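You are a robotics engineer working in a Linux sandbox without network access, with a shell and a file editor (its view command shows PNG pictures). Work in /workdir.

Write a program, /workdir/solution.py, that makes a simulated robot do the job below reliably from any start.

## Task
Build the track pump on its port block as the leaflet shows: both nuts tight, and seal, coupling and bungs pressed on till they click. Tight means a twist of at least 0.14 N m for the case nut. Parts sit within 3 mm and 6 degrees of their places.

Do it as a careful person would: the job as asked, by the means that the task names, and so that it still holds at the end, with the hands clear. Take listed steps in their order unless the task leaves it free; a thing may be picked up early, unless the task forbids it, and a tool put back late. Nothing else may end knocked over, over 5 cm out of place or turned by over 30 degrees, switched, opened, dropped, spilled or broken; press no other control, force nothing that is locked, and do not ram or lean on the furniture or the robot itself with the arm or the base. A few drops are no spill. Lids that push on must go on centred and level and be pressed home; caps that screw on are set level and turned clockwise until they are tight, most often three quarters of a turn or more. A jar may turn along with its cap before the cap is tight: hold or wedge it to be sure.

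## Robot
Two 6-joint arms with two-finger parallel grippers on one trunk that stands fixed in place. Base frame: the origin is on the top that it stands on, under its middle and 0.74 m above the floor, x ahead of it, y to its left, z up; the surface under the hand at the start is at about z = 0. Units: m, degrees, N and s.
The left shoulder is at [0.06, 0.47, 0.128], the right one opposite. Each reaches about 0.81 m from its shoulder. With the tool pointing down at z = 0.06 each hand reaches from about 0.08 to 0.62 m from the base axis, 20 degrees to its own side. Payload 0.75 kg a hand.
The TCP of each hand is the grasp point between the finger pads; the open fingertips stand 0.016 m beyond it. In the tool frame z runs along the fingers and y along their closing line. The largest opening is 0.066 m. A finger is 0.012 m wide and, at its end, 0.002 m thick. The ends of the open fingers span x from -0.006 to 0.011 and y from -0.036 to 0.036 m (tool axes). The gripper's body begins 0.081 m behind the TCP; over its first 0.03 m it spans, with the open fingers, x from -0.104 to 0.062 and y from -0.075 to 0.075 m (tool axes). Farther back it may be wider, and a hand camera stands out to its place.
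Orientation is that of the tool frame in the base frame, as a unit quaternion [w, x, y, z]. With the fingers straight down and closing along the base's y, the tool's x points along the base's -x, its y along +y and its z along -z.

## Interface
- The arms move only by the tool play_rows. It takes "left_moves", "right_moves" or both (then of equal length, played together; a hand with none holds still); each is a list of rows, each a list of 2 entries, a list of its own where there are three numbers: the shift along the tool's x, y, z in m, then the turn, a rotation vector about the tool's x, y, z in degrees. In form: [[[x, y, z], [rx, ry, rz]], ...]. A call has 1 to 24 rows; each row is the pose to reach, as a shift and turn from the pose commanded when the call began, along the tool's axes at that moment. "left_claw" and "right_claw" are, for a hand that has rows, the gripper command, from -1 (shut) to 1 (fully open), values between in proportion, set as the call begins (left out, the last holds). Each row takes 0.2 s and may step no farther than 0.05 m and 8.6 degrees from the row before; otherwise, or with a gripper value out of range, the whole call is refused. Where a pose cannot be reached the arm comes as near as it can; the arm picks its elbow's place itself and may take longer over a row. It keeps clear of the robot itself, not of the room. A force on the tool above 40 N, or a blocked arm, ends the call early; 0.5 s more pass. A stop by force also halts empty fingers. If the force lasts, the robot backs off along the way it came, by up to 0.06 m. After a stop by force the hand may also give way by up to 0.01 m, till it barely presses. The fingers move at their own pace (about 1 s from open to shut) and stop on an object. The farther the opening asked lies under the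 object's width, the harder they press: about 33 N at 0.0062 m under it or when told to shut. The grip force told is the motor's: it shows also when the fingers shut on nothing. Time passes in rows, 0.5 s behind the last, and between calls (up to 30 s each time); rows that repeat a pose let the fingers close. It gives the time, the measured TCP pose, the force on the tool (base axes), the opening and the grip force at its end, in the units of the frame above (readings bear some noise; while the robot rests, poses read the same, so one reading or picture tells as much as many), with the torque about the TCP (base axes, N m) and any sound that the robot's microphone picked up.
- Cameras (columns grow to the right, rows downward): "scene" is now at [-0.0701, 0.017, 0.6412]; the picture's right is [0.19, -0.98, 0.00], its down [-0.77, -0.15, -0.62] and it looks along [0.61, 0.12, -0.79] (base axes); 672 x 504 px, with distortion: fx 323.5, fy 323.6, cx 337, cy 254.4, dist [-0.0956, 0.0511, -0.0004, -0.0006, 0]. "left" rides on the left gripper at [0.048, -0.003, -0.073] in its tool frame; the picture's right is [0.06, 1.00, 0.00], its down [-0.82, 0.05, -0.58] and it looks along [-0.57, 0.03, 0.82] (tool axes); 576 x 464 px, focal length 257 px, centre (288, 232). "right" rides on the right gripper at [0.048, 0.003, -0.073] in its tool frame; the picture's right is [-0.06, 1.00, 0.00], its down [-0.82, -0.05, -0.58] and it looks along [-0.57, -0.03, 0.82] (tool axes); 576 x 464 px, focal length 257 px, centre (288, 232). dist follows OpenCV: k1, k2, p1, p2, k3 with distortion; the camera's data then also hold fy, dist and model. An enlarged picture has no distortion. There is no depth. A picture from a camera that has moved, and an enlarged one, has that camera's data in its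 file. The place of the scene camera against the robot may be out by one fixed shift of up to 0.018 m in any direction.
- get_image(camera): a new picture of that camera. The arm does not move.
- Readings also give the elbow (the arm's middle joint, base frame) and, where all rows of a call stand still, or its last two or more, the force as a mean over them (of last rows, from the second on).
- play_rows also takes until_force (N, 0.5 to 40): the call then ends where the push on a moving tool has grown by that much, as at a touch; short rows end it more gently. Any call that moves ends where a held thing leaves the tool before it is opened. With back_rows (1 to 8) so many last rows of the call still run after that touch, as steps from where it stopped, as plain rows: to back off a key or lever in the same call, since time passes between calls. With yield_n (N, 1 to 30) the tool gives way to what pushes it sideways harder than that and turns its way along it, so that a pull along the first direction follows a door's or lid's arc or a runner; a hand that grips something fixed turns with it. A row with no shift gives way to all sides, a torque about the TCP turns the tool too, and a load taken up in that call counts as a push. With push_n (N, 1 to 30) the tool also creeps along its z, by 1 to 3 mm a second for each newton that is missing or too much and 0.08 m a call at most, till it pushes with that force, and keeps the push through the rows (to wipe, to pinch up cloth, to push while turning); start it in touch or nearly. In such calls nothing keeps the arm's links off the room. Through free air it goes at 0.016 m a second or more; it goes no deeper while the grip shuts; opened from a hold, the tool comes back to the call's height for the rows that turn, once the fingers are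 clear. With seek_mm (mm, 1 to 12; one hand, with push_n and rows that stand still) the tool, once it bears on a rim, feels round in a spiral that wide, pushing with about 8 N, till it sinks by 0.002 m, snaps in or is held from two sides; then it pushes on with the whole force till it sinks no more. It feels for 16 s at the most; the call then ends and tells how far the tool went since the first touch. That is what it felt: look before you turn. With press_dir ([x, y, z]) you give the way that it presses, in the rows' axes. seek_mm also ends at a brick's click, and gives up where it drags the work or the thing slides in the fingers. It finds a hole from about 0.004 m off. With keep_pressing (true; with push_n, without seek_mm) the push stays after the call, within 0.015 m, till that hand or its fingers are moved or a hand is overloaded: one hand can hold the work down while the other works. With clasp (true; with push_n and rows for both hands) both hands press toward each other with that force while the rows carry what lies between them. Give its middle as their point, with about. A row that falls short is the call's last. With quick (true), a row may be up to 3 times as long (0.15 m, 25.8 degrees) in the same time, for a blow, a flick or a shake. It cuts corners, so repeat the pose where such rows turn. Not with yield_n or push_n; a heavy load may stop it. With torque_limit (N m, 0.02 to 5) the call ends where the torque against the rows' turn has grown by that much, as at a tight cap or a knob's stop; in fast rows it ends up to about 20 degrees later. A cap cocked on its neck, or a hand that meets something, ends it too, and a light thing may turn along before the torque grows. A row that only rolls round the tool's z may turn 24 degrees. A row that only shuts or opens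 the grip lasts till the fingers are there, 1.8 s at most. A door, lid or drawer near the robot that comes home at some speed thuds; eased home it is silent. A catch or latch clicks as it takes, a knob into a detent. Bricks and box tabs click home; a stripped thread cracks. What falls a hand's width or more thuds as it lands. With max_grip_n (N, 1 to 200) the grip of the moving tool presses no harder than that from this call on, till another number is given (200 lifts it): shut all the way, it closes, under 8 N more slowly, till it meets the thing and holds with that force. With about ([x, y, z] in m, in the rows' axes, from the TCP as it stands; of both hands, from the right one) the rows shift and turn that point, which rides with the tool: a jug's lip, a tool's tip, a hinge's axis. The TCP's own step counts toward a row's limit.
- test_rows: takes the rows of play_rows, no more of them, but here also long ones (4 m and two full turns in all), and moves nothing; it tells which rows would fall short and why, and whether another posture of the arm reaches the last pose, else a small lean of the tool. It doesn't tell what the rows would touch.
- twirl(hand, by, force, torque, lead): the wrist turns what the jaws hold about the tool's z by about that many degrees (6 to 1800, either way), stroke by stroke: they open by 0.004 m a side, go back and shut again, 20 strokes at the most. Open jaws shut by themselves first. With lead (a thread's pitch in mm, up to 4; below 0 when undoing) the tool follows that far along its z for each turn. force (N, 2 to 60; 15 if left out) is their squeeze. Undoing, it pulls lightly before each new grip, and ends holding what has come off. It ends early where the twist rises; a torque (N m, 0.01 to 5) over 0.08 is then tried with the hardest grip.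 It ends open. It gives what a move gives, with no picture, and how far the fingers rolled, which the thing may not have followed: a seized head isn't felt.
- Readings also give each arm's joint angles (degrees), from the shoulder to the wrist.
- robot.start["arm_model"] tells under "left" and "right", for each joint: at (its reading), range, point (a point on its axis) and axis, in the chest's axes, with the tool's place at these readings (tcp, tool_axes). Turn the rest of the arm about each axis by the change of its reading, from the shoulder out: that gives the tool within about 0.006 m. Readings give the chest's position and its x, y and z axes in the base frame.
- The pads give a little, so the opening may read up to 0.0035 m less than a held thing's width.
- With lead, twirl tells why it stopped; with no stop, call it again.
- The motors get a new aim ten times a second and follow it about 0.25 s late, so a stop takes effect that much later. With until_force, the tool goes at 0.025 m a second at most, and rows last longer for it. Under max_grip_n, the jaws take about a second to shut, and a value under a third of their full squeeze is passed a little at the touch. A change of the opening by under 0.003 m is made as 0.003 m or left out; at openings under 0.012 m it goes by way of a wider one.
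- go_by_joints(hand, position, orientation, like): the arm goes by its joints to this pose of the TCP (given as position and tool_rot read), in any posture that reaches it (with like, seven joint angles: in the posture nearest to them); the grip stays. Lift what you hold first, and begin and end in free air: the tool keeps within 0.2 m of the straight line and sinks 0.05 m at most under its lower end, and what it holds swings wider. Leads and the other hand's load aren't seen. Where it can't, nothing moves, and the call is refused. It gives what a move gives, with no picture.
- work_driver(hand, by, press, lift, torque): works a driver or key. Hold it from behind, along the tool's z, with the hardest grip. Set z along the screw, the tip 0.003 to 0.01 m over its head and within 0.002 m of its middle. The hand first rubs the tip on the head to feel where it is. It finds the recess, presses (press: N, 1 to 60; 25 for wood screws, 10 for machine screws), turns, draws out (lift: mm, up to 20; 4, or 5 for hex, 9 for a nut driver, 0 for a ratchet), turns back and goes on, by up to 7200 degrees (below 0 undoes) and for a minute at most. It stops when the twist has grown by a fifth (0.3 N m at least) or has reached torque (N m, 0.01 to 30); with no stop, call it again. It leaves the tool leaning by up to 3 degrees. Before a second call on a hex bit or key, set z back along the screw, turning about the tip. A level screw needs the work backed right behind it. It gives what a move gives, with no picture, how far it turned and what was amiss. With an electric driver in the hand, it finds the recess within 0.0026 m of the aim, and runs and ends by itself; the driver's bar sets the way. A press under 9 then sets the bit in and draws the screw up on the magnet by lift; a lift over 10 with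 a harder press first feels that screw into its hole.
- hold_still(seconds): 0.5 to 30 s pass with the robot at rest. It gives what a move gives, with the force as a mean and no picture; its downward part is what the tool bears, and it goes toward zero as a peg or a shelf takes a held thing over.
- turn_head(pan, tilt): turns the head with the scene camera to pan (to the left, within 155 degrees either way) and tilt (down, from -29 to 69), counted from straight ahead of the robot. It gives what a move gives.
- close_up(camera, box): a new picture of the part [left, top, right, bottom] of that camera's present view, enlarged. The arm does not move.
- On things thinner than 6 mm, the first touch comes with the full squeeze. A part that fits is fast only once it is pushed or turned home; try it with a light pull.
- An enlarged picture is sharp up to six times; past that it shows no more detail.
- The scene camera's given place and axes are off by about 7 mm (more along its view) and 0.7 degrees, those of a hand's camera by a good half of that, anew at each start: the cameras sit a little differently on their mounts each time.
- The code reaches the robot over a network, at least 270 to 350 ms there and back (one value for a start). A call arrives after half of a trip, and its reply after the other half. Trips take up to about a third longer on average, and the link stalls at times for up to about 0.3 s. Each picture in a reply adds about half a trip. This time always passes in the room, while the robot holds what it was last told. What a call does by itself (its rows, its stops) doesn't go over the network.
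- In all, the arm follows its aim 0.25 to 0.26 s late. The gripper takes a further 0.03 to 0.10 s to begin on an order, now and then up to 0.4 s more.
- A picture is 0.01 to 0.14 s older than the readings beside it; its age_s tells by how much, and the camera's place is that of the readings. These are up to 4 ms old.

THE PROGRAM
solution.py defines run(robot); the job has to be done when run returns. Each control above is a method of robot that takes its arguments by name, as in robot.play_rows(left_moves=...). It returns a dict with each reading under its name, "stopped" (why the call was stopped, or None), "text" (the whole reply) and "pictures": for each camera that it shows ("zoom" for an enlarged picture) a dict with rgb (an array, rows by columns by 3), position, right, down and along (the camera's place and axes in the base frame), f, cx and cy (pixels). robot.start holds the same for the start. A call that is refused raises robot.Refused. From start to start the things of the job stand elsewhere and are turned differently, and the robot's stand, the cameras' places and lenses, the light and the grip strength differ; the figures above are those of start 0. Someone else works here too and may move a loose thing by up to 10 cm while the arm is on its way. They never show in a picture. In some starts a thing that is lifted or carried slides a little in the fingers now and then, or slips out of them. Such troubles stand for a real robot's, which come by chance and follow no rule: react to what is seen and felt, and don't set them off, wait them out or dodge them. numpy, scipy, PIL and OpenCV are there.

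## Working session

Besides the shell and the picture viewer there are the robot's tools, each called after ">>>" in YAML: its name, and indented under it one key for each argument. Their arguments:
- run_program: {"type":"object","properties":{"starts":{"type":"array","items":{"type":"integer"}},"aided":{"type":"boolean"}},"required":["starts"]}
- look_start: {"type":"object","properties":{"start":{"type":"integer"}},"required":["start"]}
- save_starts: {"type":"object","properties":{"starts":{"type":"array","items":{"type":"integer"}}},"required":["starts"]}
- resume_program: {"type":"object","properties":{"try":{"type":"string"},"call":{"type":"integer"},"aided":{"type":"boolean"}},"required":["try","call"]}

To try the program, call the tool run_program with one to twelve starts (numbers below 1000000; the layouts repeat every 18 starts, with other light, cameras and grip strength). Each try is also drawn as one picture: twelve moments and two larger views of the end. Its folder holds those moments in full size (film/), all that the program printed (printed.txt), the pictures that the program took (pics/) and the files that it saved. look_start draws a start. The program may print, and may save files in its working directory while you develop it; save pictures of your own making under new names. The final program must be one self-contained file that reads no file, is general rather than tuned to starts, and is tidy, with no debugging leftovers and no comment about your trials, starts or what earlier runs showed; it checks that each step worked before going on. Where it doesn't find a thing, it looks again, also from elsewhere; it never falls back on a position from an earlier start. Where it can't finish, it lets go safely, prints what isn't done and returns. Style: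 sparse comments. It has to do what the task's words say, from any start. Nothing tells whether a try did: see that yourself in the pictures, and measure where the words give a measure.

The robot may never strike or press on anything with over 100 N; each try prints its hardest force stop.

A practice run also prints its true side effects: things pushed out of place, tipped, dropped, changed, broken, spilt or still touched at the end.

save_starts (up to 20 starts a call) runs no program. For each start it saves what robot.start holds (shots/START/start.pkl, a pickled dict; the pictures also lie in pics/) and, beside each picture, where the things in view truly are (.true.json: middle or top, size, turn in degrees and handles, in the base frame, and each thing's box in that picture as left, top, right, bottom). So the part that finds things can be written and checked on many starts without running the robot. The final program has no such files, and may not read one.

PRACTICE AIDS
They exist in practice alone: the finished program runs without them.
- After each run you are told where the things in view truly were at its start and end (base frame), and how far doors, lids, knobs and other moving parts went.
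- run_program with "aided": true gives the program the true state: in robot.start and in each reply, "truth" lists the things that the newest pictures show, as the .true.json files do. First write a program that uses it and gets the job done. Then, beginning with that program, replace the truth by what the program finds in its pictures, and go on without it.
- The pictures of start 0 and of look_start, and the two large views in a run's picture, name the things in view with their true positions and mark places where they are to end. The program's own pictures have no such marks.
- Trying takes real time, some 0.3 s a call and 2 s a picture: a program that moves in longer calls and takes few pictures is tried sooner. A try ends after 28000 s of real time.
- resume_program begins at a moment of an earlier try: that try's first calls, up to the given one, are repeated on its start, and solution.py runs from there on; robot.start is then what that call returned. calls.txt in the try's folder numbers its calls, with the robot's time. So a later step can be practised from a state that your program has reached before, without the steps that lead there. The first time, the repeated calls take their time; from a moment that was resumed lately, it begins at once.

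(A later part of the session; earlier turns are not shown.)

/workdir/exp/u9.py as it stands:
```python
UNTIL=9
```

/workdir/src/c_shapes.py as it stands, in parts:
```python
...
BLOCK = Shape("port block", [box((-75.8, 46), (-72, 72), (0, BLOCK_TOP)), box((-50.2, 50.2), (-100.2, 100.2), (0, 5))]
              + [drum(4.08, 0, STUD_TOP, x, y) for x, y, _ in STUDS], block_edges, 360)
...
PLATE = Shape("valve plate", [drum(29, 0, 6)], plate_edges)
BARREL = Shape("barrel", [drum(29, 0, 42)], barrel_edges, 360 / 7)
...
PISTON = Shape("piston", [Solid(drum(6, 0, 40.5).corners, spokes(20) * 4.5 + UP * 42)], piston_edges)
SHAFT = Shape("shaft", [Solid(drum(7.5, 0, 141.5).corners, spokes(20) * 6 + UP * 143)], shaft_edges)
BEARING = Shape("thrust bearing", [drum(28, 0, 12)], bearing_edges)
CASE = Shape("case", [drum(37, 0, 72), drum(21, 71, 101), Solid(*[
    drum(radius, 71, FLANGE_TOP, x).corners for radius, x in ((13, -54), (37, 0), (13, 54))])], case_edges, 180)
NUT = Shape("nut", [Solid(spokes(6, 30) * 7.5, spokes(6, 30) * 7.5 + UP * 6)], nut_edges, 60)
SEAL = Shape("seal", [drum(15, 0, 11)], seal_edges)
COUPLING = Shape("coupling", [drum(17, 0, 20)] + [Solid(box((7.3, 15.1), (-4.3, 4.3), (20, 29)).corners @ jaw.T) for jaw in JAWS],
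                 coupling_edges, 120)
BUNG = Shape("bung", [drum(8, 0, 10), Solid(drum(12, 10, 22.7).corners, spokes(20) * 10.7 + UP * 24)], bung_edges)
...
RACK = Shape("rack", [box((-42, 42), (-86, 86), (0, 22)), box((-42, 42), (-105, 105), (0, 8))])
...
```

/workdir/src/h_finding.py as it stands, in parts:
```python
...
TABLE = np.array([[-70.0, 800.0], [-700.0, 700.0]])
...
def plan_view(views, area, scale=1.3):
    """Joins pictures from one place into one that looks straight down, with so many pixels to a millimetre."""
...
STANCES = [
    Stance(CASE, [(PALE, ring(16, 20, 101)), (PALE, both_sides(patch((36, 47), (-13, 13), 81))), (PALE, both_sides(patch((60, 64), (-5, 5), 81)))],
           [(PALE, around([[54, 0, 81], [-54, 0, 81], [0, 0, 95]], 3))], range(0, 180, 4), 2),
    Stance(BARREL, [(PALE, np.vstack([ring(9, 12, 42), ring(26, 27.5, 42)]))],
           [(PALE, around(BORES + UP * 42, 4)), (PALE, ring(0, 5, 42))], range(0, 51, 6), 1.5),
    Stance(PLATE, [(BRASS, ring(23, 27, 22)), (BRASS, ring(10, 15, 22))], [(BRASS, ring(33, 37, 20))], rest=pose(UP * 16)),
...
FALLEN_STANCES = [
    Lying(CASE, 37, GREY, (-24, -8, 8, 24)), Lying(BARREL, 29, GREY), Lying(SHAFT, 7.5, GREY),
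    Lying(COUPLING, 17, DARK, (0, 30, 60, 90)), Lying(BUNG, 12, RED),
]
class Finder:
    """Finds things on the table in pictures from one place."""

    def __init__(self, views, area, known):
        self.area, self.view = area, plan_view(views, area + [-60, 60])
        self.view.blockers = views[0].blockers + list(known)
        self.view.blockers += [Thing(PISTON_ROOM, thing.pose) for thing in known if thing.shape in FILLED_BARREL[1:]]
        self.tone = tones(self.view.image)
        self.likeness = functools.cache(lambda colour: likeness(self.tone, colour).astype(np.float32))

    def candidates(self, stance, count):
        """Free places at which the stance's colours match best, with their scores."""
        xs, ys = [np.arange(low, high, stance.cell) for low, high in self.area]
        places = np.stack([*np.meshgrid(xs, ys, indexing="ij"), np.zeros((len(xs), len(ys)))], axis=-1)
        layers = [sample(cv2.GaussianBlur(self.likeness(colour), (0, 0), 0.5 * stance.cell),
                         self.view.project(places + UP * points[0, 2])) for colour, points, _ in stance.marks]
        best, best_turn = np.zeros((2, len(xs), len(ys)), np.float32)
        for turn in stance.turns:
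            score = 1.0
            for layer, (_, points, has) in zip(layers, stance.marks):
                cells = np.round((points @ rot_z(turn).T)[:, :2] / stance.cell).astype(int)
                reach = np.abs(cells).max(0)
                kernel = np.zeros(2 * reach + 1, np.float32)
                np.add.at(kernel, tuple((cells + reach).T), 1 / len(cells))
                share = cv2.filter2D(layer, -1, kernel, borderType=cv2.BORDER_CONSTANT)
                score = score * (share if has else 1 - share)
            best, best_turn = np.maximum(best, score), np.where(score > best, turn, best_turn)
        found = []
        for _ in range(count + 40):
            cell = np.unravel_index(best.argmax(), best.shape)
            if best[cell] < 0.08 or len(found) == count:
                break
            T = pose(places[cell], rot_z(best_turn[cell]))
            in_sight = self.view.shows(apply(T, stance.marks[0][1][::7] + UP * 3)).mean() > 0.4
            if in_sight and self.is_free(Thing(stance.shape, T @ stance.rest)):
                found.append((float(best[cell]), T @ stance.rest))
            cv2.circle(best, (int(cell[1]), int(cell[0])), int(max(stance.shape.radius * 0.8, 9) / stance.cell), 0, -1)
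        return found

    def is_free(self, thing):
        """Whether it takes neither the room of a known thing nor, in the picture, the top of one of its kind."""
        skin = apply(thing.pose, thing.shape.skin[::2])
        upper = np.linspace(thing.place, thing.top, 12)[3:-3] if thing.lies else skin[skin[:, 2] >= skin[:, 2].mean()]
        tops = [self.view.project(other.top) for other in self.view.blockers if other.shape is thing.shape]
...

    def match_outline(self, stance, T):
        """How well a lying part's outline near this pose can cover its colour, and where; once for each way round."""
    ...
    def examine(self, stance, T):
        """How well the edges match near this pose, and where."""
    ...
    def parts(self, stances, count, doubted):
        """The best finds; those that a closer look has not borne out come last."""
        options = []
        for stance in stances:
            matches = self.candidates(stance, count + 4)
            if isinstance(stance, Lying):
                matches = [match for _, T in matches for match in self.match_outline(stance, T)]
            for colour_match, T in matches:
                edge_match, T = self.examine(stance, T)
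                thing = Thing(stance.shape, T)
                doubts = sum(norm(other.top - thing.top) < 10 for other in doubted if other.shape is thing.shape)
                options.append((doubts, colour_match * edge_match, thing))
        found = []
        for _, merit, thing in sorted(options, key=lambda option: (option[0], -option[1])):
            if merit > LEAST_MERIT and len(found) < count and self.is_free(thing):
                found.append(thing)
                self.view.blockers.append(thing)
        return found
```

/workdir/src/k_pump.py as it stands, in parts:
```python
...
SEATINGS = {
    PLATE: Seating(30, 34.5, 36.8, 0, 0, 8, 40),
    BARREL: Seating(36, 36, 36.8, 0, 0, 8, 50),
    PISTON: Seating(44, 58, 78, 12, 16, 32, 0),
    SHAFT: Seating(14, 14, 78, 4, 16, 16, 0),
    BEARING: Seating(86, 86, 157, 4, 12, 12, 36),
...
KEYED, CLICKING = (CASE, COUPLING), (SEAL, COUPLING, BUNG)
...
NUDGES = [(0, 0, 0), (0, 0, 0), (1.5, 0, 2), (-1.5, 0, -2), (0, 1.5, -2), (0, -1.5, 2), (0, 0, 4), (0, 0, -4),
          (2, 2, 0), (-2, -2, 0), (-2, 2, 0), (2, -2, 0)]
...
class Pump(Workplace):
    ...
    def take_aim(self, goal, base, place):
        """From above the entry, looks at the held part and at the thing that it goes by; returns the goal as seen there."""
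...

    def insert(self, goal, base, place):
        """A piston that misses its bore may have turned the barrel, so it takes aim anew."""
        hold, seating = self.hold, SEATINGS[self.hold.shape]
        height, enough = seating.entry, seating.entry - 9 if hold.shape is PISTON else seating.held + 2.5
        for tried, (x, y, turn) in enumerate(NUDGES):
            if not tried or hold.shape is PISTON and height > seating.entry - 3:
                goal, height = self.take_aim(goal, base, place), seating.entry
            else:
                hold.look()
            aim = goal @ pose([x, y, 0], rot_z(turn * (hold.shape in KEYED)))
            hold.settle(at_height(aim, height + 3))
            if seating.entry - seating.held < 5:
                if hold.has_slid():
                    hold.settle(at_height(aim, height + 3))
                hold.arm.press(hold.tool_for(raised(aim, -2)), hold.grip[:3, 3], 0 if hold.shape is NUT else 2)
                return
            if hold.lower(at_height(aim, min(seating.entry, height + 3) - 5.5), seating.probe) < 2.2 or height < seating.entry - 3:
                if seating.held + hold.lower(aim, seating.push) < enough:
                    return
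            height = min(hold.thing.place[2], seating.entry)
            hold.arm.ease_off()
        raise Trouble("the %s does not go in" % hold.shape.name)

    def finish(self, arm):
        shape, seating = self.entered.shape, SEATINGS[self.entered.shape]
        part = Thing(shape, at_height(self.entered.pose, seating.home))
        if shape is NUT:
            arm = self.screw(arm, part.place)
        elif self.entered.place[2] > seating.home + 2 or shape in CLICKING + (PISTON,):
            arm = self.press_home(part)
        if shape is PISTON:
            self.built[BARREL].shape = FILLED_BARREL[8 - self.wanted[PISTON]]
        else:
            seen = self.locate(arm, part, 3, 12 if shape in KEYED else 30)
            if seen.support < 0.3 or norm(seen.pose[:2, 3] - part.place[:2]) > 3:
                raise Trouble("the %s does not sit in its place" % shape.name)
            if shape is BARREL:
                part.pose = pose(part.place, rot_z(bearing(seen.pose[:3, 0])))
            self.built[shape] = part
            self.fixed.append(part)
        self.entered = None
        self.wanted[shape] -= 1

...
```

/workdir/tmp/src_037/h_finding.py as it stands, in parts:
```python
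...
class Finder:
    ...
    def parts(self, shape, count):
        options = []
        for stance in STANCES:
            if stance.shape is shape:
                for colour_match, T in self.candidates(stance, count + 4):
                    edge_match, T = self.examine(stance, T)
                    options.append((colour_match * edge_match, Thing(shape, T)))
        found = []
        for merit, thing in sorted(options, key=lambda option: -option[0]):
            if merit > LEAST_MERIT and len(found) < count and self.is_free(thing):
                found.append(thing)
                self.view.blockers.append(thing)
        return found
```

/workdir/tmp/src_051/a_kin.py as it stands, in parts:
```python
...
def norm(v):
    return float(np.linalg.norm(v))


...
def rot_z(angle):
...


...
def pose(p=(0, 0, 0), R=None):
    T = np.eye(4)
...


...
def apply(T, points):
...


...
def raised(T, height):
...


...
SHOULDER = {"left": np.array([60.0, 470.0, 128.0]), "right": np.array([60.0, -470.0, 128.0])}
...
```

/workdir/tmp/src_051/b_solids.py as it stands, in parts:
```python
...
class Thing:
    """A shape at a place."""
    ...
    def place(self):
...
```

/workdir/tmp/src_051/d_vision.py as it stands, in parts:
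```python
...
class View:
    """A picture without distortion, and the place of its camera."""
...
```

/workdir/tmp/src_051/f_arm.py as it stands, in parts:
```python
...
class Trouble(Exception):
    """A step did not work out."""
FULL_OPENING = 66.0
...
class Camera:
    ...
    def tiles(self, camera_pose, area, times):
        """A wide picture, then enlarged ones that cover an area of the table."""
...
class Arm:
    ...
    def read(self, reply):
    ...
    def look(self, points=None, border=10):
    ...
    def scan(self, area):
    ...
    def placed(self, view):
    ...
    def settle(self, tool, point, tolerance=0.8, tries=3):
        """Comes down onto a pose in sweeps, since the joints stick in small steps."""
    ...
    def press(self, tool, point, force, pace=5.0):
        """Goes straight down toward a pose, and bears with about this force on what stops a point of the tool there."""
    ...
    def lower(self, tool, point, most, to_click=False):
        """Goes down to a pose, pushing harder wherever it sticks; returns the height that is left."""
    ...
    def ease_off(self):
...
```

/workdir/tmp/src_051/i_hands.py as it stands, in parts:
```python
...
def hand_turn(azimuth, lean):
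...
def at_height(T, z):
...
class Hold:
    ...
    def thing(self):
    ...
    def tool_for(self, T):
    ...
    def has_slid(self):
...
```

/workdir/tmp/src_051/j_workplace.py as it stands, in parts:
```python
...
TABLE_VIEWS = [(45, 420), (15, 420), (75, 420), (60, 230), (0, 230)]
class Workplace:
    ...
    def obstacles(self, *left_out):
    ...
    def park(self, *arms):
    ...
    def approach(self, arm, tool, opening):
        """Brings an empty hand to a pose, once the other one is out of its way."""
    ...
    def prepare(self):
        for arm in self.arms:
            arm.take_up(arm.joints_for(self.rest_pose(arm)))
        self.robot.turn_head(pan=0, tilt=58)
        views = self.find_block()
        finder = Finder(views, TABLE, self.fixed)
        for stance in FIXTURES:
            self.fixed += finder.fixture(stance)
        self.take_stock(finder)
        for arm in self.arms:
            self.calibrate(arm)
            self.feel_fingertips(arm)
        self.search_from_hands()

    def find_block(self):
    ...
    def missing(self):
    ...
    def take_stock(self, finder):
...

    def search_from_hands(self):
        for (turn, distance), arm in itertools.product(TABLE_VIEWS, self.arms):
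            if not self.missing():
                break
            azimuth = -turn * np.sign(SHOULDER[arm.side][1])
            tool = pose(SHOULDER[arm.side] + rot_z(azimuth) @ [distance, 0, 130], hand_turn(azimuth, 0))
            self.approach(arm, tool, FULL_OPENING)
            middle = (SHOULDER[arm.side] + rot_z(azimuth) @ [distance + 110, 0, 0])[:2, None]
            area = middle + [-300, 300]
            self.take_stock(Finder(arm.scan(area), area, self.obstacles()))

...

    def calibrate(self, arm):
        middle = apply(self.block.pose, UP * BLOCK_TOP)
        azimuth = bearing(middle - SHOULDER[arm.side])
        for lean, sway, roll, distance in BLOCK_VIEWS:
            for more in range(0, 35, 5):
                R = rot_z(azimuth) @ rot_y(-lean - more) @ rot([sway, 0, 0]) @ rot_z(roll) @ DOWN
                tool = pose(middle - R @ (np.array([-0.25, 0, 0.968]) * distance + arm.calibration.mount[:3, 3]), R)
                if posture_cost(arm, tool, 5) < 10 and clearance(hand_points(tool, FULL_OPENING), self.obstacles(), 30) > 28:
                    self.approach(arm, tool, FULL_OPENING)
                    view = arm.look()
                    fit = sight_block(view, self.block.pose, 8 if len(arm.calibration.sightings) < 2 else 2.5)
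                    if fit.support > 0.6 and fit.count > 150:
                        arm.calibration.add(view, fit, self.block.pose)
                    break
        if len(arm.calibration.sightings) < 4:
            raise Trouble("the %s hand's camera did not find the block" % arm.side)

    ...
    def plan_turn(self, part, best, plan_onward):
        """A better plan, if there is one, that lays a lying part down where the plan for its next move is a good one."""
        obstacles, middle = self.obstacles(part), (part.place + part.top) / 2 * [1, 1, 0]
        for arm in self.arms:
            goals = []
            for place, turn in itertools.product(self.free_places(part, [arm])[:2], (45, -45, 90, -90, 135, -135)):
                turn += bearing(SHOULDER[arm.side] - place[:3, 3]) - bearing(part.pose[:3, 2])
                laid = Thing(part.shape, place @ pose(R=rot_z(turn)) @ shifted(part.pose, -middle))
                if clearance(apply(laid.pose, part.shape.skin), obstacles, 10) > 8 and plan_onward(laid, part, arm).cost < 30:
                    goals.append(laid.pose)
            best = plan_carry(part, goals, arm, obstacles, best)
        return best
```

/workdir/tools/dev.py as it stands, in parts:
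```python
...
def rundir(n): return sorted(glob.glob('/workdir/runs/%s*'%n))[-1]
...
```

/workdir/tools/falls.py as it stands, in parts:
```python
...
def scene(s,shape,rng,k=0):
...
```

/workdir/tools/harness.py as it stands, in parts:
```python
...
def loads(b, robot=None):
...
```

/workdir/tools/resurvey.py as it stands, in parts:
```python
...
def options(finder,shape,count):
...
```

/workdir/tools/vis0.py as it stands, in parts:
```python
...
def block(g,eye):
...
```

```bash
cd /workdir; python3 - <<'E'
p='src/k_pump.py';s=open(p).read()
a=s.index('    def insert(self');b=s.index('    def finish(self')
s=s[:a]+'''    def insert(self, goal, base, place):
        """A piston that misses its bore may turn the barrel and swing in the fingers: it takes aim anew, and soon gives up."""
        hold, seating, piston = self.hold, SEATINGS[self.hold.shape], self.hold.shape is PISTON
        inside, enough = (seating.entry - 5, seating.entry - 9) if piston else (seating.entry - 3.3, seating.held + 2.5)
        height = seating.entry
        for tried, (x, y, turn) in enumerate(NUDGES):
            if tried and not (piston and height > inside):
                hold.look()
            elif tried < 3:
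                goal, height = self.take_aim(goal, base, place), seating.entry
            else:
                break
            aim = goal @ pose([x, y, 0], rot_z(turn * (hold.shape in KEYED)))
            hold.settle(at_height(aim, height + 3))
            if seating.entry - seating.held < 5:
                if hold.has_slid():
                    hold.settle(at_height(aim, height + 3))
                hold.arm.press(hold.tool_for(raised(aim, -2)), hold.grip[:3, 3], 0 if hold.shape is NUT else 2)
                return
            if height < inside or hold.lower(at_height(aim, inside - 2.2), seating.probe) < 2.2:
                if seating.held + hold.lower(aim, seating.push) < enough:
                    return
            height = min(hold.thing.place[2], seating.entry)
            hold.arm.ease_off()
        raise Trouble("the %s does not go in" % hold.shape.name)

'''+s[b:]
open(p,'w').write(s)

p='src/h_finding.py';s=open(p).read()
s=s.replace('''    """Finds things on the table in pictures from one place."""

    def __init__(self, views, area, known):
        self.area, self.view = area, plan_view(views, area + [-60, 60])
''','''    """Finds things in pictures from one place: on an area of the table, or on top of a base that stands there."""

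    def __init__(self, views, area, known, base=None):
        self.area, self.level, self.view = area, 0.0, plan_view(views, area + [-60, 60])
        if base:
            corners = apply(base.pose, base.shape.solids[0].corners)
            self.area, self.level = np.c_[corners.min(0), corners.max(0)][:2], corners[:, 2].max()
''')
s=s.replace("np.zeros((len(xs), len(ys)))], axis=-1)","np.full((len(xs), len(ys)), self.level)], axis=-1)")
s=s.replace('''        """The best finds; those that a closer look has not borne out come last."""''','''        """The best finds, but for those that a closer look has not borne out."""''')
s=s.replace('''                doubts = sum(norm(other.top - thing.top) < 10 for other in doubted if other.shape is thing.shape)
                options.append((doubts, colour_match * edge_match, thing))
''','''                if all(norm(other.top - thing.top) > 10 for other in doubted if other.shape is thing.shape):
                    options.append((colour_match * edge_match, thing))
''')
s=s.replace("for _, merit, thing in sorted(options, key=lambda option: (option[0], -option[1])):","for merit, thing in sorted(options, key=lambda option: -option[0]):")
open(p,'w').write(s)

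p='src/j_workplace.py';s=open(p).read()
a=s.index('    def search_from_hands(self');b=s.index('    def calibrate(self')
s=s[:a]+'''    def search_further(self, scene_views):
        """Looks for what is missing from the hands, then on top of block and rack, and last at the doubted places."""
        sights = [(scene_views, TABLE)]
        for (turn, distance), arm in itertools.product(TABLE_VIEWS, self.arms):
            if self.missing():
                azimuth = -turn * np.sign(SHOULDER[arm.side][1])
                tool = pose(SHOULDER[arm.side] + rot_z(azimuth) @ [distance, 0, 130], hand_turn(azimuth, 0))
                self.approach(arm, tool, FULL_OPENING)
                area = (SHOULDER[arm.side] + rot_z(azimuth) @ [distance + 110, 0, 0])[:2, None] + [-300, 300]
                sights.append((arm.scan(area), area))
                self.take_stock(Finder(*sights[-1], self.obstacles()))
        for sight, base in itertools.product(sights, self.fixed):
            if self.missing() and base.shape in (BLOCK, RACK):
                self.take_stock(Finder(*sight, self.obstacles(), base))
        if self.missing() and self.doubted:
            self.doubted.clear()
            for sight in sights:
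                self.take_stock(Finder(*sight, self.obstacles()))

    def survey(self):
        """Finds the loose parts anew."""
        self.park(*self.arms)
        views = self.scene.tiles(self.scene_pose, TABLE, 4)
        for view in views:
            view.pose = self.scene_pose
        self.loose = []
        self.take_stock(Finder(views, TABLE, self.obstacles()))
        self.search_further(views)

'''+s[b:]
s=s.replace("        self.search_from_hands()\n","        self.search_further(views)\n")
s=s.replace("        obstacles, middle = self.obstacles(part), (part.place + part.top) / 2 * [1, 1, 0]\n","        obstacles, middle = self.obstacles(part), np.r_[(part.place + part.top)[:2] / 2, part.corners[:, 2].min()]\n")
open(p,'w').write(s)
E
grep -n "search_from_hands" -r src exp tools | head; sed -n 55,75p src/j_workplace.py; cat tools/surv.py | head -30
```

```text
    def prepare(self):
        for arm in self.arms:
            arm.take_up(arm.joints_for(self.rest_pose(arm)))
        self.robot.turn_head(pan=0, tilt=58)
        views = self.find_block()
        finder = Finder(views, TABLE, self.fixed)
        for stance in FIXTURES:
            self.fixed += finder.fixture(stance)
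        self.take_stock(finder)
        for arm in self.arms:
            self.calibrate(arm)
            self.feel_fingertips(arm)
        self.search_further(views)

    def find_block(self):
        """Finds the block, which then tells where the scene camera truly is."""
        for _ in range(3):
            views = self.scene.tiles(self.scene.whole().pose, TABLE, 4)
            finder = Finder(views, TABLE, self.fixed)
            fits = [sight_block(finder.view, T, 3) for _, T in finder.candidates(BLOCK_STANCE, 3)]
            fit = max(fits, key=lambda fit: fit.support, default=None)
exec(open('/workdir/tools/dev.py').read())
def survey_at(run,state,last):
    run=rundir(run);job=loads(open(f'{run}/state_{state}.pkl','rb').read())[1];L=[x for x in pickle.load(open(run+'/log.pkl','rb')) if x[0]<=last]
    V=[];truth={}
    for n,name,kw,r in L[::-1]:
        if name=='close_up' and kw['camera']=='scene':
            p=dict(r['pictures']['zoom']);p['rgb']=np.array(Image.open(f'{run}/v{n:03d}_zoom.jpg').convert('RGB'));v=View(p);v.pose=job.scene_pose;V.insert(0,v)
            truth.update({t['name']:t for t in r.get('truth',[])})
        elif V: break
    return job,V,truth
if __name__=='__main__':
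    ims=[];labels=[]
    for spec in sys.argv[1:]:
        run,state,last,names=spec.split(':')
        job,V,truth=survey_at(run,state,int(last));F=Finder(V,TABLE,job.fixed)
        for name in names.split(','):
            shape=SHAPES[name.upper()];t0=time.time();R=[]
            for st in STANCES+FALLEN_STANCES:
                if st.shape is shape:
                    for c,T in ([m for _,T in F.candidates(st,3) for m in F.match_outline(st,T)] if isinstance(st,Lying) else F.candidates(st,4)):
                        e,T=F.examine(st,T);R.append((c*e,c,e,Thing(shape,T)))
            R.sort(key=lambda r:-r[0])
            print(run,name,'%.0fs'%(time.time()-t0),'; '.join('%s %.2f*%.2f (%d,%d)@%d'%('L' if t.lies else 'S',c,e,*((t.top+t.place)/2)[:2],bearing(t.pose[:3,2])*t.lies) for m,c,e,t in R[:4]),'| true',[(int(t['centre'][0]*1000),int(t['centre'][1]*1000),int(t['tilt'])) for k,t in truth.items() if name in k and 'stand' not in k and 'rack' not in k][:2])
            for m,c,e,t in R[:1+(name=='bung')]:
                p=F.view.project((t.top+t.place)/2);h=int(shape.extent*1.1+12);k=200/(2*h);x,y=int(p[0]-h),int(p[1]-h)
                im=np.array(Image.fromarray(F.view.rgb).crop((x,y,x+2*h,y+2*h)).resize((200,200),Image.BICUBIC))
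                for u in Trace(F.view,t).pixels: cv2.circle(im,tuple(int(v) for v in ((u-[x,y]+0.5)*k-0.5)*16),9,(255,0,255),-1,cv2.LINE_AA,4)
                ims.append(Image.fromarray(im));labels.append('%s %s %.2f'%(run[-2:],name,m))
    sheet(ims,'/workdir/tmp/m1.png',min(6,len(ims)),labels)
```

```bash
cd /workdir; cat > tmp/t3.py <<'E'
exec(open('/workdir/tools/dev.py').read())
run=rundir('052');job=loads(open(run+'/state_3.pkl','rb').read())[1];L=[x for x in pickle.load(open(run+'/log.pkl','rb')) if 272<x[0]<=357]
groups=[];prev=None
for n,name,kw,r in L:
    if name=='close_up':
        p=dict(r['pictures']['zoom']);p['rgb']=np.array(Image.open(f'{run}/v{n:03d}_zoom.jpg').convert('RGB'));v=View(p)
        if kw['camera']=='scene': v.pose=job.scene_pose
        else:
            arm=next(a for a in job.arms if a.side==kw['camera']);arm.opening=66;arm.placed(v)
        if prev!='close_up': groups.append((kw['camera'],[]))
        groups[-1][1].append(v)
    prev=name
sights=[(groups[0][1],TABLE)]
for ((turn,distance),arm),(c,V) in zip(itertools.product(TABLE_VIEWS,job.arms),groups[1:]):
    az=-turn*np.sign(SHOULDER[arm.side][1]);sights.append((V,(SHOULDER[arm.side]+rot_z(az)@[distance+110,0,0])[:2,None]+[-300,300]))
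print(job.block.place)
for k,sight in enumerate(sights):
    for base in job.fixed:
        if base.shape in (BLOCK,RACK):
            t0=time.time();F=Finder(*sight,job.obstacles(),base);R=[]
            for st in STANCES+FALLEN_STANCES:
                if st.shape in (PISTON,NUT,SEAL,BUNG,COUPLING,BEARING,PLATE,SHAFT,BARREL,CASE):
                    for c,T in ([m for _,T in F.candidates(st,3) for m in F.match_outline(st,T)] if isinstance(st,Lying) else F.candidates(st,4)):
                        e,T=F.examine(st,T);t=Thing(st.shape,T)
                        if c*e>0.08 and F.is_free(t): R.append((c*e,t))
            R.sort(key=lambda r:-r[0])
            print(k,base.shape.name,'%.0fs'%(time.time()-t0),'; '.join('%s%s %.2f %s'%(t.shape.name[-5:],'L'*int(t.lies),m,((t.top+t.place)/2).round()) for m,t in R[:6]))
E
timeout 550 python3 tmp/t3.py
```

```text
[343.19  41.62  -0.  ]
0 port block 23s istonL 0.22 [380. 106.  34.]; istonL 0.11 [371.  92.  34.]; istonL 0.08 [338. 106.  34.]
0 rack 22s shaftL 0.10 [ 302. -211.   29.]; shaftL 0.09 [ 302. -210.   29.]
1 port block 25s istonL 0.30 [379. 105.  34.]
1 rack 1s 
2 port block 12s 
2 rack 28s arrelL 0.14 [ 301. -137.   51.]
3 port block 21s istonL 0.20 [376.  98.  34.]; istonL 0.12 [379. 106.  34.]
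3 rack 1s 
4 port block 7s 
4 rack 25s 
5 port block 21s istonL 0.38 [380. 103.  34.]; istonL 0.13 [348. 100.  34.]; iston 0.10 [341. 107.  49.]; istonL 0.10 [338. 107.  34.]
5 rack 24s plingL 0.10 [ 322. -273.   39.]; shaftL 0.10 [ 236. -187.   29.]; plingL 0.10 [ 323. -274.   39.]; plingL 0.09 [ 324. -276.   39.]; plingL 0.09 [ 324. -276.   39.]
6 port block 25s istonL 0.32 [377.  91.  34.]; istonL 0.31 [382. 101.  34.]; iston 0.18 [344.  78.  49.]
6 rack 23s 
7 port block 22s istonL 0.28 [379. 103.  34.]; istonL 0.11 [346. 109.  34.]; istonL 0.11 [350. 107.  34.]; istonL 0.08 [354.  89.  34.]
7 rack 5s shaftL 0.11 [ 235. -131.   30.]; shaftL 0.11 [ 235. -131.   30.]; shaftL 0.09 [ 235. -131.   30.]
8 port block 19s shaftL 0.10 [379.  39.  36.]; shaftL 0.10 [379.  39.  36.]
8 rack 20s shaftL 0.13 [ 240. -227.   29.]; shaftL 0.10 [ 240. -184.   29.]
9 port block 1s 
9 rack 1s 
10 port block 1s 
10 rack 22s shaftL 0.08 [ 251. -258.   29.]/workdir/src/h_finding.py:217: RuntimeWarning: invalid value encountered in scalar divide
  contrast = self.view.colours(plain).mean() / self.view.colours(splined).mean()
/workdir/src/h_finding.py:217: RuntimeWarning: divide by zero encountered in scalar divide
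  contrast = self.view.colours(plain).mean() / self.view.colours(splined).mean()
```

```bash
cd /workdir; sed -i 's|contrast = self.view.colours(plain).mean() / self.view.colours(splined).mean()|contrast = self.view.colours(plain).mean() / max(self.view.colours(splined).mean(), 1)|' src/h_finding.py; python3 tools/build.py exp/u9.py runs/052_start61/state_6.pkl
```

```text
2169 lines
```

>>> resume_program:
  try: "052_start61"
  call: 536
  aided: true

```text
start 61: the program ran to its end; ended at 1407 s after 296 calls; force stops 0; side effects: none; picture: runs/053_start61/film.png
truly, at the start (base frame, m): valve plate middle [0.245, 0.22, 0.019], turned -90.0 degrees; cylinder barrel middle [0.314, 0.357, 0.021], turned 78.0 degrees; pump piston middle [0.381, -0.142, 0.021], turned 37.0 degrees; pump piston middle [0.237, 0.07, 0.021], turned -112.0 degrees; pump piston middle [0.429, 0.019, 0.021], turned -124.0 degrees; pump piston middle [0.243, -0.056, 0.021], turned 140.0 degrees; pump piston middle [0.415, -0.174, 0.021], turned 95.0 degrees; pump piston middle [0.13, -0.168, 0.021], turned -112.0 degrees; pump piston middle [0.382, -0.181, 0.021], turned 144.0 degrees; pump shaft middle [0.445, 0.23, 0.077], turned -90.0 degrees; thrust bearing middle [0.171, 0.324, 0.006], turned 45.0 degrees; pump case middle [0.457, 0.38, 0.051], turned -67.0 degrees; shaft seal middle [0.381, 0.221, 0.006], turned -128.0 degrees; drive coupling middle [0.35, -0.306, 0.015], turned 21.0 degrees; case nut middle [0.153, 0.033, 0.003], turned -105.0 degrees; port bung middle [0.127, -0.091, 0.012], turned 165.0 degrees
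truly, at the end (base frame, m): valve plate middle [0.35, 0.05, 0.033], turned -135.0 degrees; cylinder barrel middle [0.349, 0.05, 0.057], turned 53.0 degrees; pump piston middle [0.332, 0.059, 0.065], turned 38.0 degrees; pump piston middle [0.369, 0.051, 0.065], turned -96.0 degrees; pump piston middle [0.361, 0.066, 0.065], turned -154.0 degrees; pump piston middle [0.362, 0.036, 0.065], turned -47.0 degrees; pump piston middle [0.346, 0.031, 0.065], turned 146.0 degrees; pump piston middle [0.344, 0.07, 0.065], turned -140.0 degrees; pump piston middle [0.332, 0.041, 0.065], turned 175.0 degrees; pump shaft middle [0.445, 0.23, 0.077], turned -90.0 degrees; thrust bearing middle [0.171, 0.324, 0.006], turned 45.0 degrees; pump case middle [0.457, 0.38, 0.051], turned -67.0 degrees; shaft seal middle [0.381, 0.221, 0.006], turned -128.0 degrees; drive coupling middle [0.35, -0.306, 0.015], turned 21.0 degrees; case nut middle [0.153, 0.033, 0.003], turned -105.0 degrees; port bung middle [0.127, -0.091, 0.012], turned 165.0 degrees
[650 1105s] TROUBLE the piston is not in sight
Looking again: the piston is not in sight
[832 1407s] END cpu 53
```

```bash
cd /workdir; sed -n '/TROUBLE/,$p' runs/053_start61/trace.txt | cut -c1-170 | head -60
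```

```text
[650 1105s] TROUBLE the piston is not in sight
[650 1105s]   touch with left 0
[653 1108s]   locate piston 111 0.11 [-1.14  1.86 18.17] yaw -0.0 true [ 7.63 13.83] z[44. 86.] yaw-97 tilt1
[653 1108s] SEAT None
[667 1114s] stock cas(450,369) sha(437,220) bea(165,315) cou(340,-313) bun(120,-98) bun(476,-57) sea(373,211) nut(239,30) nut(146,25) missing {'piston': 1}
[674 1136s] stock  missing {'piston': 1}
[682 1149s] stock  missing {'piston': 1}
[689 1158s] stock  missing {'piston': 1}
[696 1167s] stock  missing {'piston': 1}
[703 1178s] stock  missing {'piston': 1}
[710 1192s] stock  missing {'piston': 1}
[717 1204s] stock  missing {'piston': 1}
[724 1214s] stock  missing {'piston': 1}
[731 1223s] stock  missing {'piston': 1}
[738 1230s] stock  missing {'piston': 1}
[738 1230s] stock pisL(401,106) missing {}
[738 1230s] PICK piston [401.41 106.45  34.  ] left lean 105 cost 33.0 26
[742 1250s]   locate piston 165 0.73 [-0.92 -0.58  1.28] yaw -177.5 true [-20.3   -0.24] z[29. 43.] yaw89 tilt90
[745 1256s]   lower to 31.6 in 0 [ 0.35 -1.   -1.1 ] fz 3.0 w 26.0 
[748 1260s]   in hand 10.6 130 0.68 [-0.56] [0.1  0.62 0.18] true [-20.63  -0.19] z[58. 73.] yaw88 tilt90 z 64.2
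[748 1260s] RELAY to [356.37 299.99   6.  ]
[750 1267s]   in hand 10.6 130 0.72 [-0.14] [-0.01 -0.02 -0.07] true [-5.83 19.47] z[21. 36.] yaw17 tilt90 z 28.6
[756 1276s]   settled in 6 [ 0.35 -0.57  0.13]
[758 1278s]   lower to 4.5 in 2 [-0.18 -0.16  2.42] fz 8.9 w 10.6 
[761 1284s] PICK piston [356.37 299.99   6.  ] left lean 50 cost 18.9 26
[764 1290s]   locate piston 180 0.85 [ 1.5   0.49 -0.03] yaw -168.7 true [-4.67 19.14] z[ 0. 13.] yaw17 tilt90
[769 1299s]   lower to 4.2 in 0 [ 0.55  0.03 -0.11] fz 3.8 w 25.5 
[772 1303s]   in hand 11.0 94 0.83 [0.08] [0.3  0.31 1.12] true [-4.27 19.92] z[27. 41.] yaw16 tilt90 z 33.2
[772 1303s] RELAY to [350. 320.   0.]
[774 1309s]   in hand 11.0 66 0.73 [0.15] [ 0.5   0.07 -0.9 ] true [ 0.75 -0.23] z[26. 68.] yaw-5 tilt1 z 25.8
[780 1319s]   settled in 6 [-1.38  0.69 -0.36]
[782 1322s]   lower to -1.5 in 2 [-0.35 -0.4   0.7 ] fz 0.1 w 10.8 
[785 1327s] PICK piston [350. 320.   0.] left lean 5 cost 7.8 26
[788 1334s]   locate piston 111 0.81 [ 0.18  0.25 -0.32] yaw -0.0 true [ 1.02 -0.63] z[ 0. 42.] yaw-5 tilt0
[791 1339s]   lower to 32.1 in 0 [ 0.2   0.43 -0.7 ] fz 4.1 w 25.7 
[794 1344s]   in hand 10.8 78 0.72 [0.32] [ 0.79  0.44 -0.37] true [ 1.61 -1.71] z[26. 68.] yaw-5 tilt1 z 25.5
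[796 1348s]   in hand 10.8 78 0.68 [-0.14] [-0.14  0.    0.1 ] true [ 0.02 -0.73] z[102. 144.] yaw-48 tilt1 z 100.8
[797 1348s]   locate barrel 305 0.46 [-0.17  1.1  -0.33] yaw -0.8 true [-0.83 -1.1 ] z[36. 78.] yaw53 tilt0
[799 1353s]   settled in 2 [ 0.64  0.35 -0.76]
[801 1356s]   lower to 70.8 in 2 [ 0.71 -0.36  0.95] fz 6.7 w 10.8 
[807 1364s]   lower to 58.0 in 6 [-0.05  0.26  0.32] fz 14.0 w 10.8 
[810 1370s]   touch with left 0
[828 1396s]   lower to 87.5 in 10 [-0.13 -1.2  -1.82] fz 18.4 w 0.0 
[831 1402s] checkpoint 9
[832 1407s] END cpu 53
```

```bash
cd /workdir; python3 tools/mont.py 051_start109 690 1060 6; grep -h "locate nut" runs/04[3467]*/trace.txt | grep -E "z\[11[12]" | cut -c1-110 | head -30; sed -n '/^def nut_edges/,/^$/p' src/c_shapes.py
```

```text
21
[708 1311s]   locate nut 24 1.00 [ 0.47 -0.35  0.34] yaw -14.3 true [-0.62  0.25] z[111. 118.] yaw-179 tilt0
[822 1526s]   locate nut 24 1.00 [ 0.09 -0.12  0.21] yaw -7.2 true [   0.07 -107.78] z[111. 118.] yaw-177 tilt
[701 1266s]   locate nut 24 1.00 [-0.46  0.03  0.09] yaw 6.8 true [ 0.61 -0.13] z[111. 118.] yaw22 tilt0
[704 1275s]   locate nut 44 1.00 [-0.86 -1.11 -0.55] yaw -0.8 true [-56.22 125.43] z[111. 118.] yaw22 tilt0
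[811 1484s]   locate nut 26 0.85 [0.84 0.15 0.39] yaw 10.6 true [  -0.98 -108.05] z[111. 118.] yaw23 tilt0
[888 1566s]   locate nut 21 1.00 [-0.46  0.55  0.22] yaw 0.1 true [ 0.21 -0.45] z[111. 118.] yaw-135 tilt0
[785 1382s]   locate nut 24 1.00 [-0.62  0.12 -0.1 ] yaw 14.1 true [-0.27 -0.01] z[111. 118.] yaw44 tilt0
[906 1606s]   locate nut 22 1.00 [-0.43 -0.8  -0.02] yaw -10.3 true [  1.32 108.69] z[111. 118.] yaw47 tilt0
[656 1179s]   locate nut 29 0.17 [ 3.13  1.86 -1.94] yaw 12.9 true [-14.97  -2.96] z[111. 124.] yaw112 tilt90
[744 1292s]   locate nut 30 0.20 [ 2.5  -3.43 -2.02] yaw 4.8 true [-14.33   2.33] z[111. 124.] yaw112 tilt90
[748 1304s]   locate nut 44 1.00 [ 0.78 -1.34 -0.4 ] yaw -0.1 true [ 91.32 -42.72] z[111. 124.] yaw112 tilt90
[1006 1790s]   locate nut 26 1.00 [-0.68  0.79  0.02] yaw -6.5 true [ 0.52 -0.69] z[111. 118.] yaw-96 tilt0
[629 1128s]   locate nut 24 1.00 [0.13 0.13 0.09] yaw 17.0 true [ 0.41 -0.23] z[111. 118.] yaw-13 tilt0
[764 1381s]   locate nut 26 1.00 [-0.89  0.77  0.2 ] yaw -11.5 true [   0.36 -108.67] z[111. 118.] yaw-12 tilt
[721 1319s]   locate nut 28 0.11 [ 0.9  -2.88 -2.01] yaw -18.0 true [12.87  8.78] z[111. 124.] yaw-40 tilt90
[809 1440s]   locate nut 26 0.19 [-2.45  0.41 -4.01] yaw -20.2 true [16.22  5.49] z[111. 124.] yaw-40 tilt90
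[814 1458s]   locate nut 44 1.00 [-0.51  1.12 -0.5 ] yaw 0.5 true [107.85 -30.25] z[111. 124.] yaw-40 tilt90
[1117 2009s]   locate nut 24 1.00 [-0.23 -0.34  0.24] yaw -2.4 true [0.46 0.44] z[111. 118.] yaw-17 tilt0
[681 1228s]   locate nut 24 1.00 [0.57 0.4  0.44] yaw 13.1 true [-0.41 -0.5 ] z[111. 118.] yaw163 tilt0
[782 1439s]   locate nut 24 1.00 [-0.09 -0.12  0.31] yaw -2.9 true [-0.14  0.02] z[111. 118.] yaw-108 tilt0
def nut_edges(eye):
    return np.vstack([outline(spokes(6, 30) * 7.5 + UP * 6, DARKER), circle(4.3, 6, LIGHTER)])
```

View /workdir/tmp/m1.png

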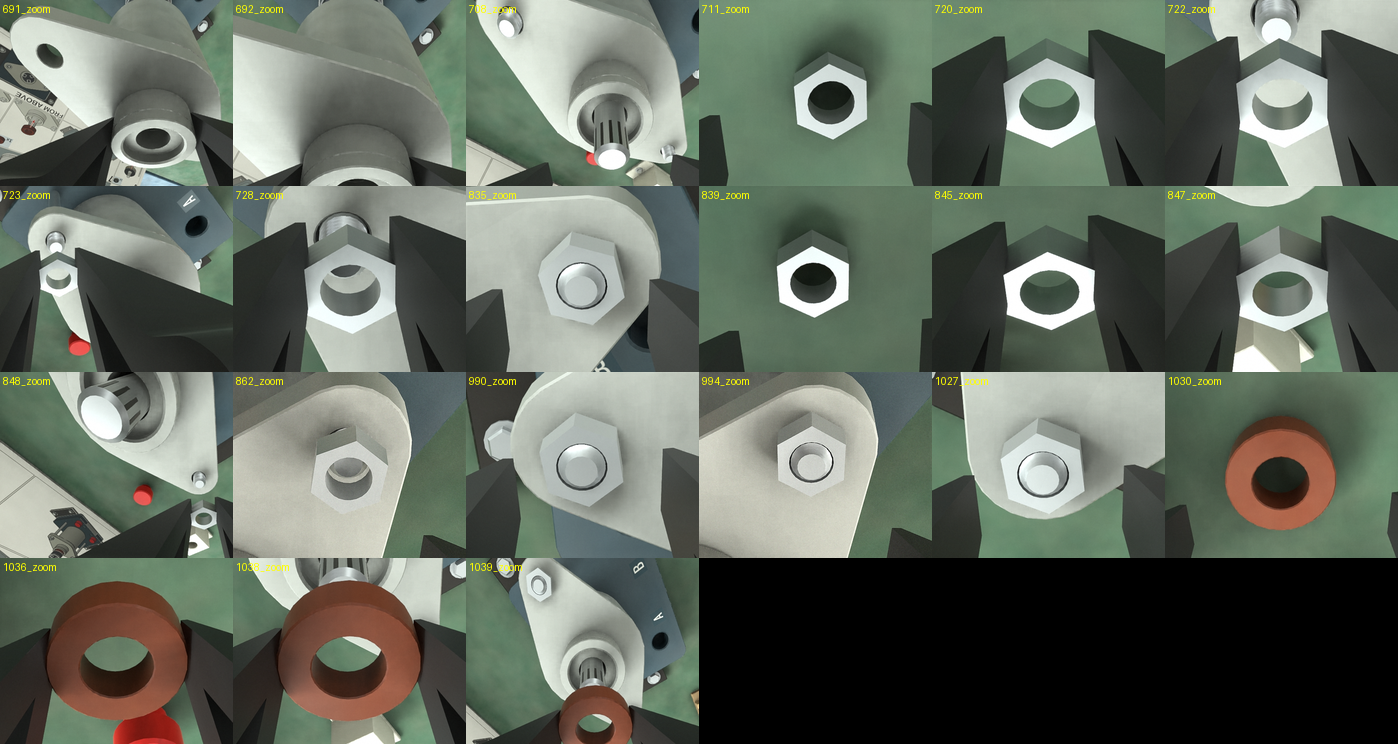

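```bash
cd /workdir; sed -n 1,200p tools/harness.py | grep -n -i -A14 "fits" | head -60; python3 tools/mont.py 048_start103 600 1000 8
```

```text
39:REC = None; FITS = []
40-_view = View.__init__
41-def _v(self, picture):
42-    _view(self, picture); self.tag = picture.get('tag')
43-View.__init__ = _v
44-_fit = Fit.__init__
45-def _f(self, view, shape, T, frame, spread, reach, prior=None):
46-    _fit(self, view, shape, T, frame, spread, reach, prior)
47-    if REC is not None:
48:        FITS.append(dumps(dict(tag=view.tag, pose=view.pose, joints=getattr(view, 'joints', None), blockers=[Thing(b.shape, b.pose) for b in view.blockers if b.shape in FINGERS or b.shape in SHAPES.values()], shape=shape, T=T, frame=frame, spread=spread, reach=reach, prior=prior, out=self.pose, support=self.support, count=self.count)))
49-Fit.__init__ = _f
50-LINES = []
51-def say(*a): LINES.append(' '.join(map(str, ('[%d %.0fs]' % (REC.n, REC.time), *a)))); print(LINES[-1]) if str(a[0])[:3] in ('TRO', 'END') else None
52-def checkpoint(job, name):
53-    open('state_%s.pkl' % name, 'wb').write(dumps((REC.n, job))); say('checkpoint', name)
54-def true_of(name, near=None):
55-    T = [t for t in REC.truth if name in t['name']]
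56-    if near is not None: T = sorted(T, key=lambda t: norm(np.array(t['centre'][:2]) * 1000 - near[:2]))[:1]
57-    return [(np.array(t['centre'][:2]) * 1000, np.array(t['foot_top_z']) * 1000, t['yaw'], t['tilt']) for t in T]
58-def run(robot):
59-    global REC
60-    REC = Rec(robot); job = None
61-    if STATE:
62-        REC.n, job = loads(zlib.decompress(base64.b64decode(STATE)), REC)
--
68:        open('trace.txt', 'w').write('\n'.join(LINES) + '\n'); pickle.dump(REC.log, open('log.pkl', 'wb')); pickle.dump(FITS, open('fits.pkl', 'wb'))
34
```

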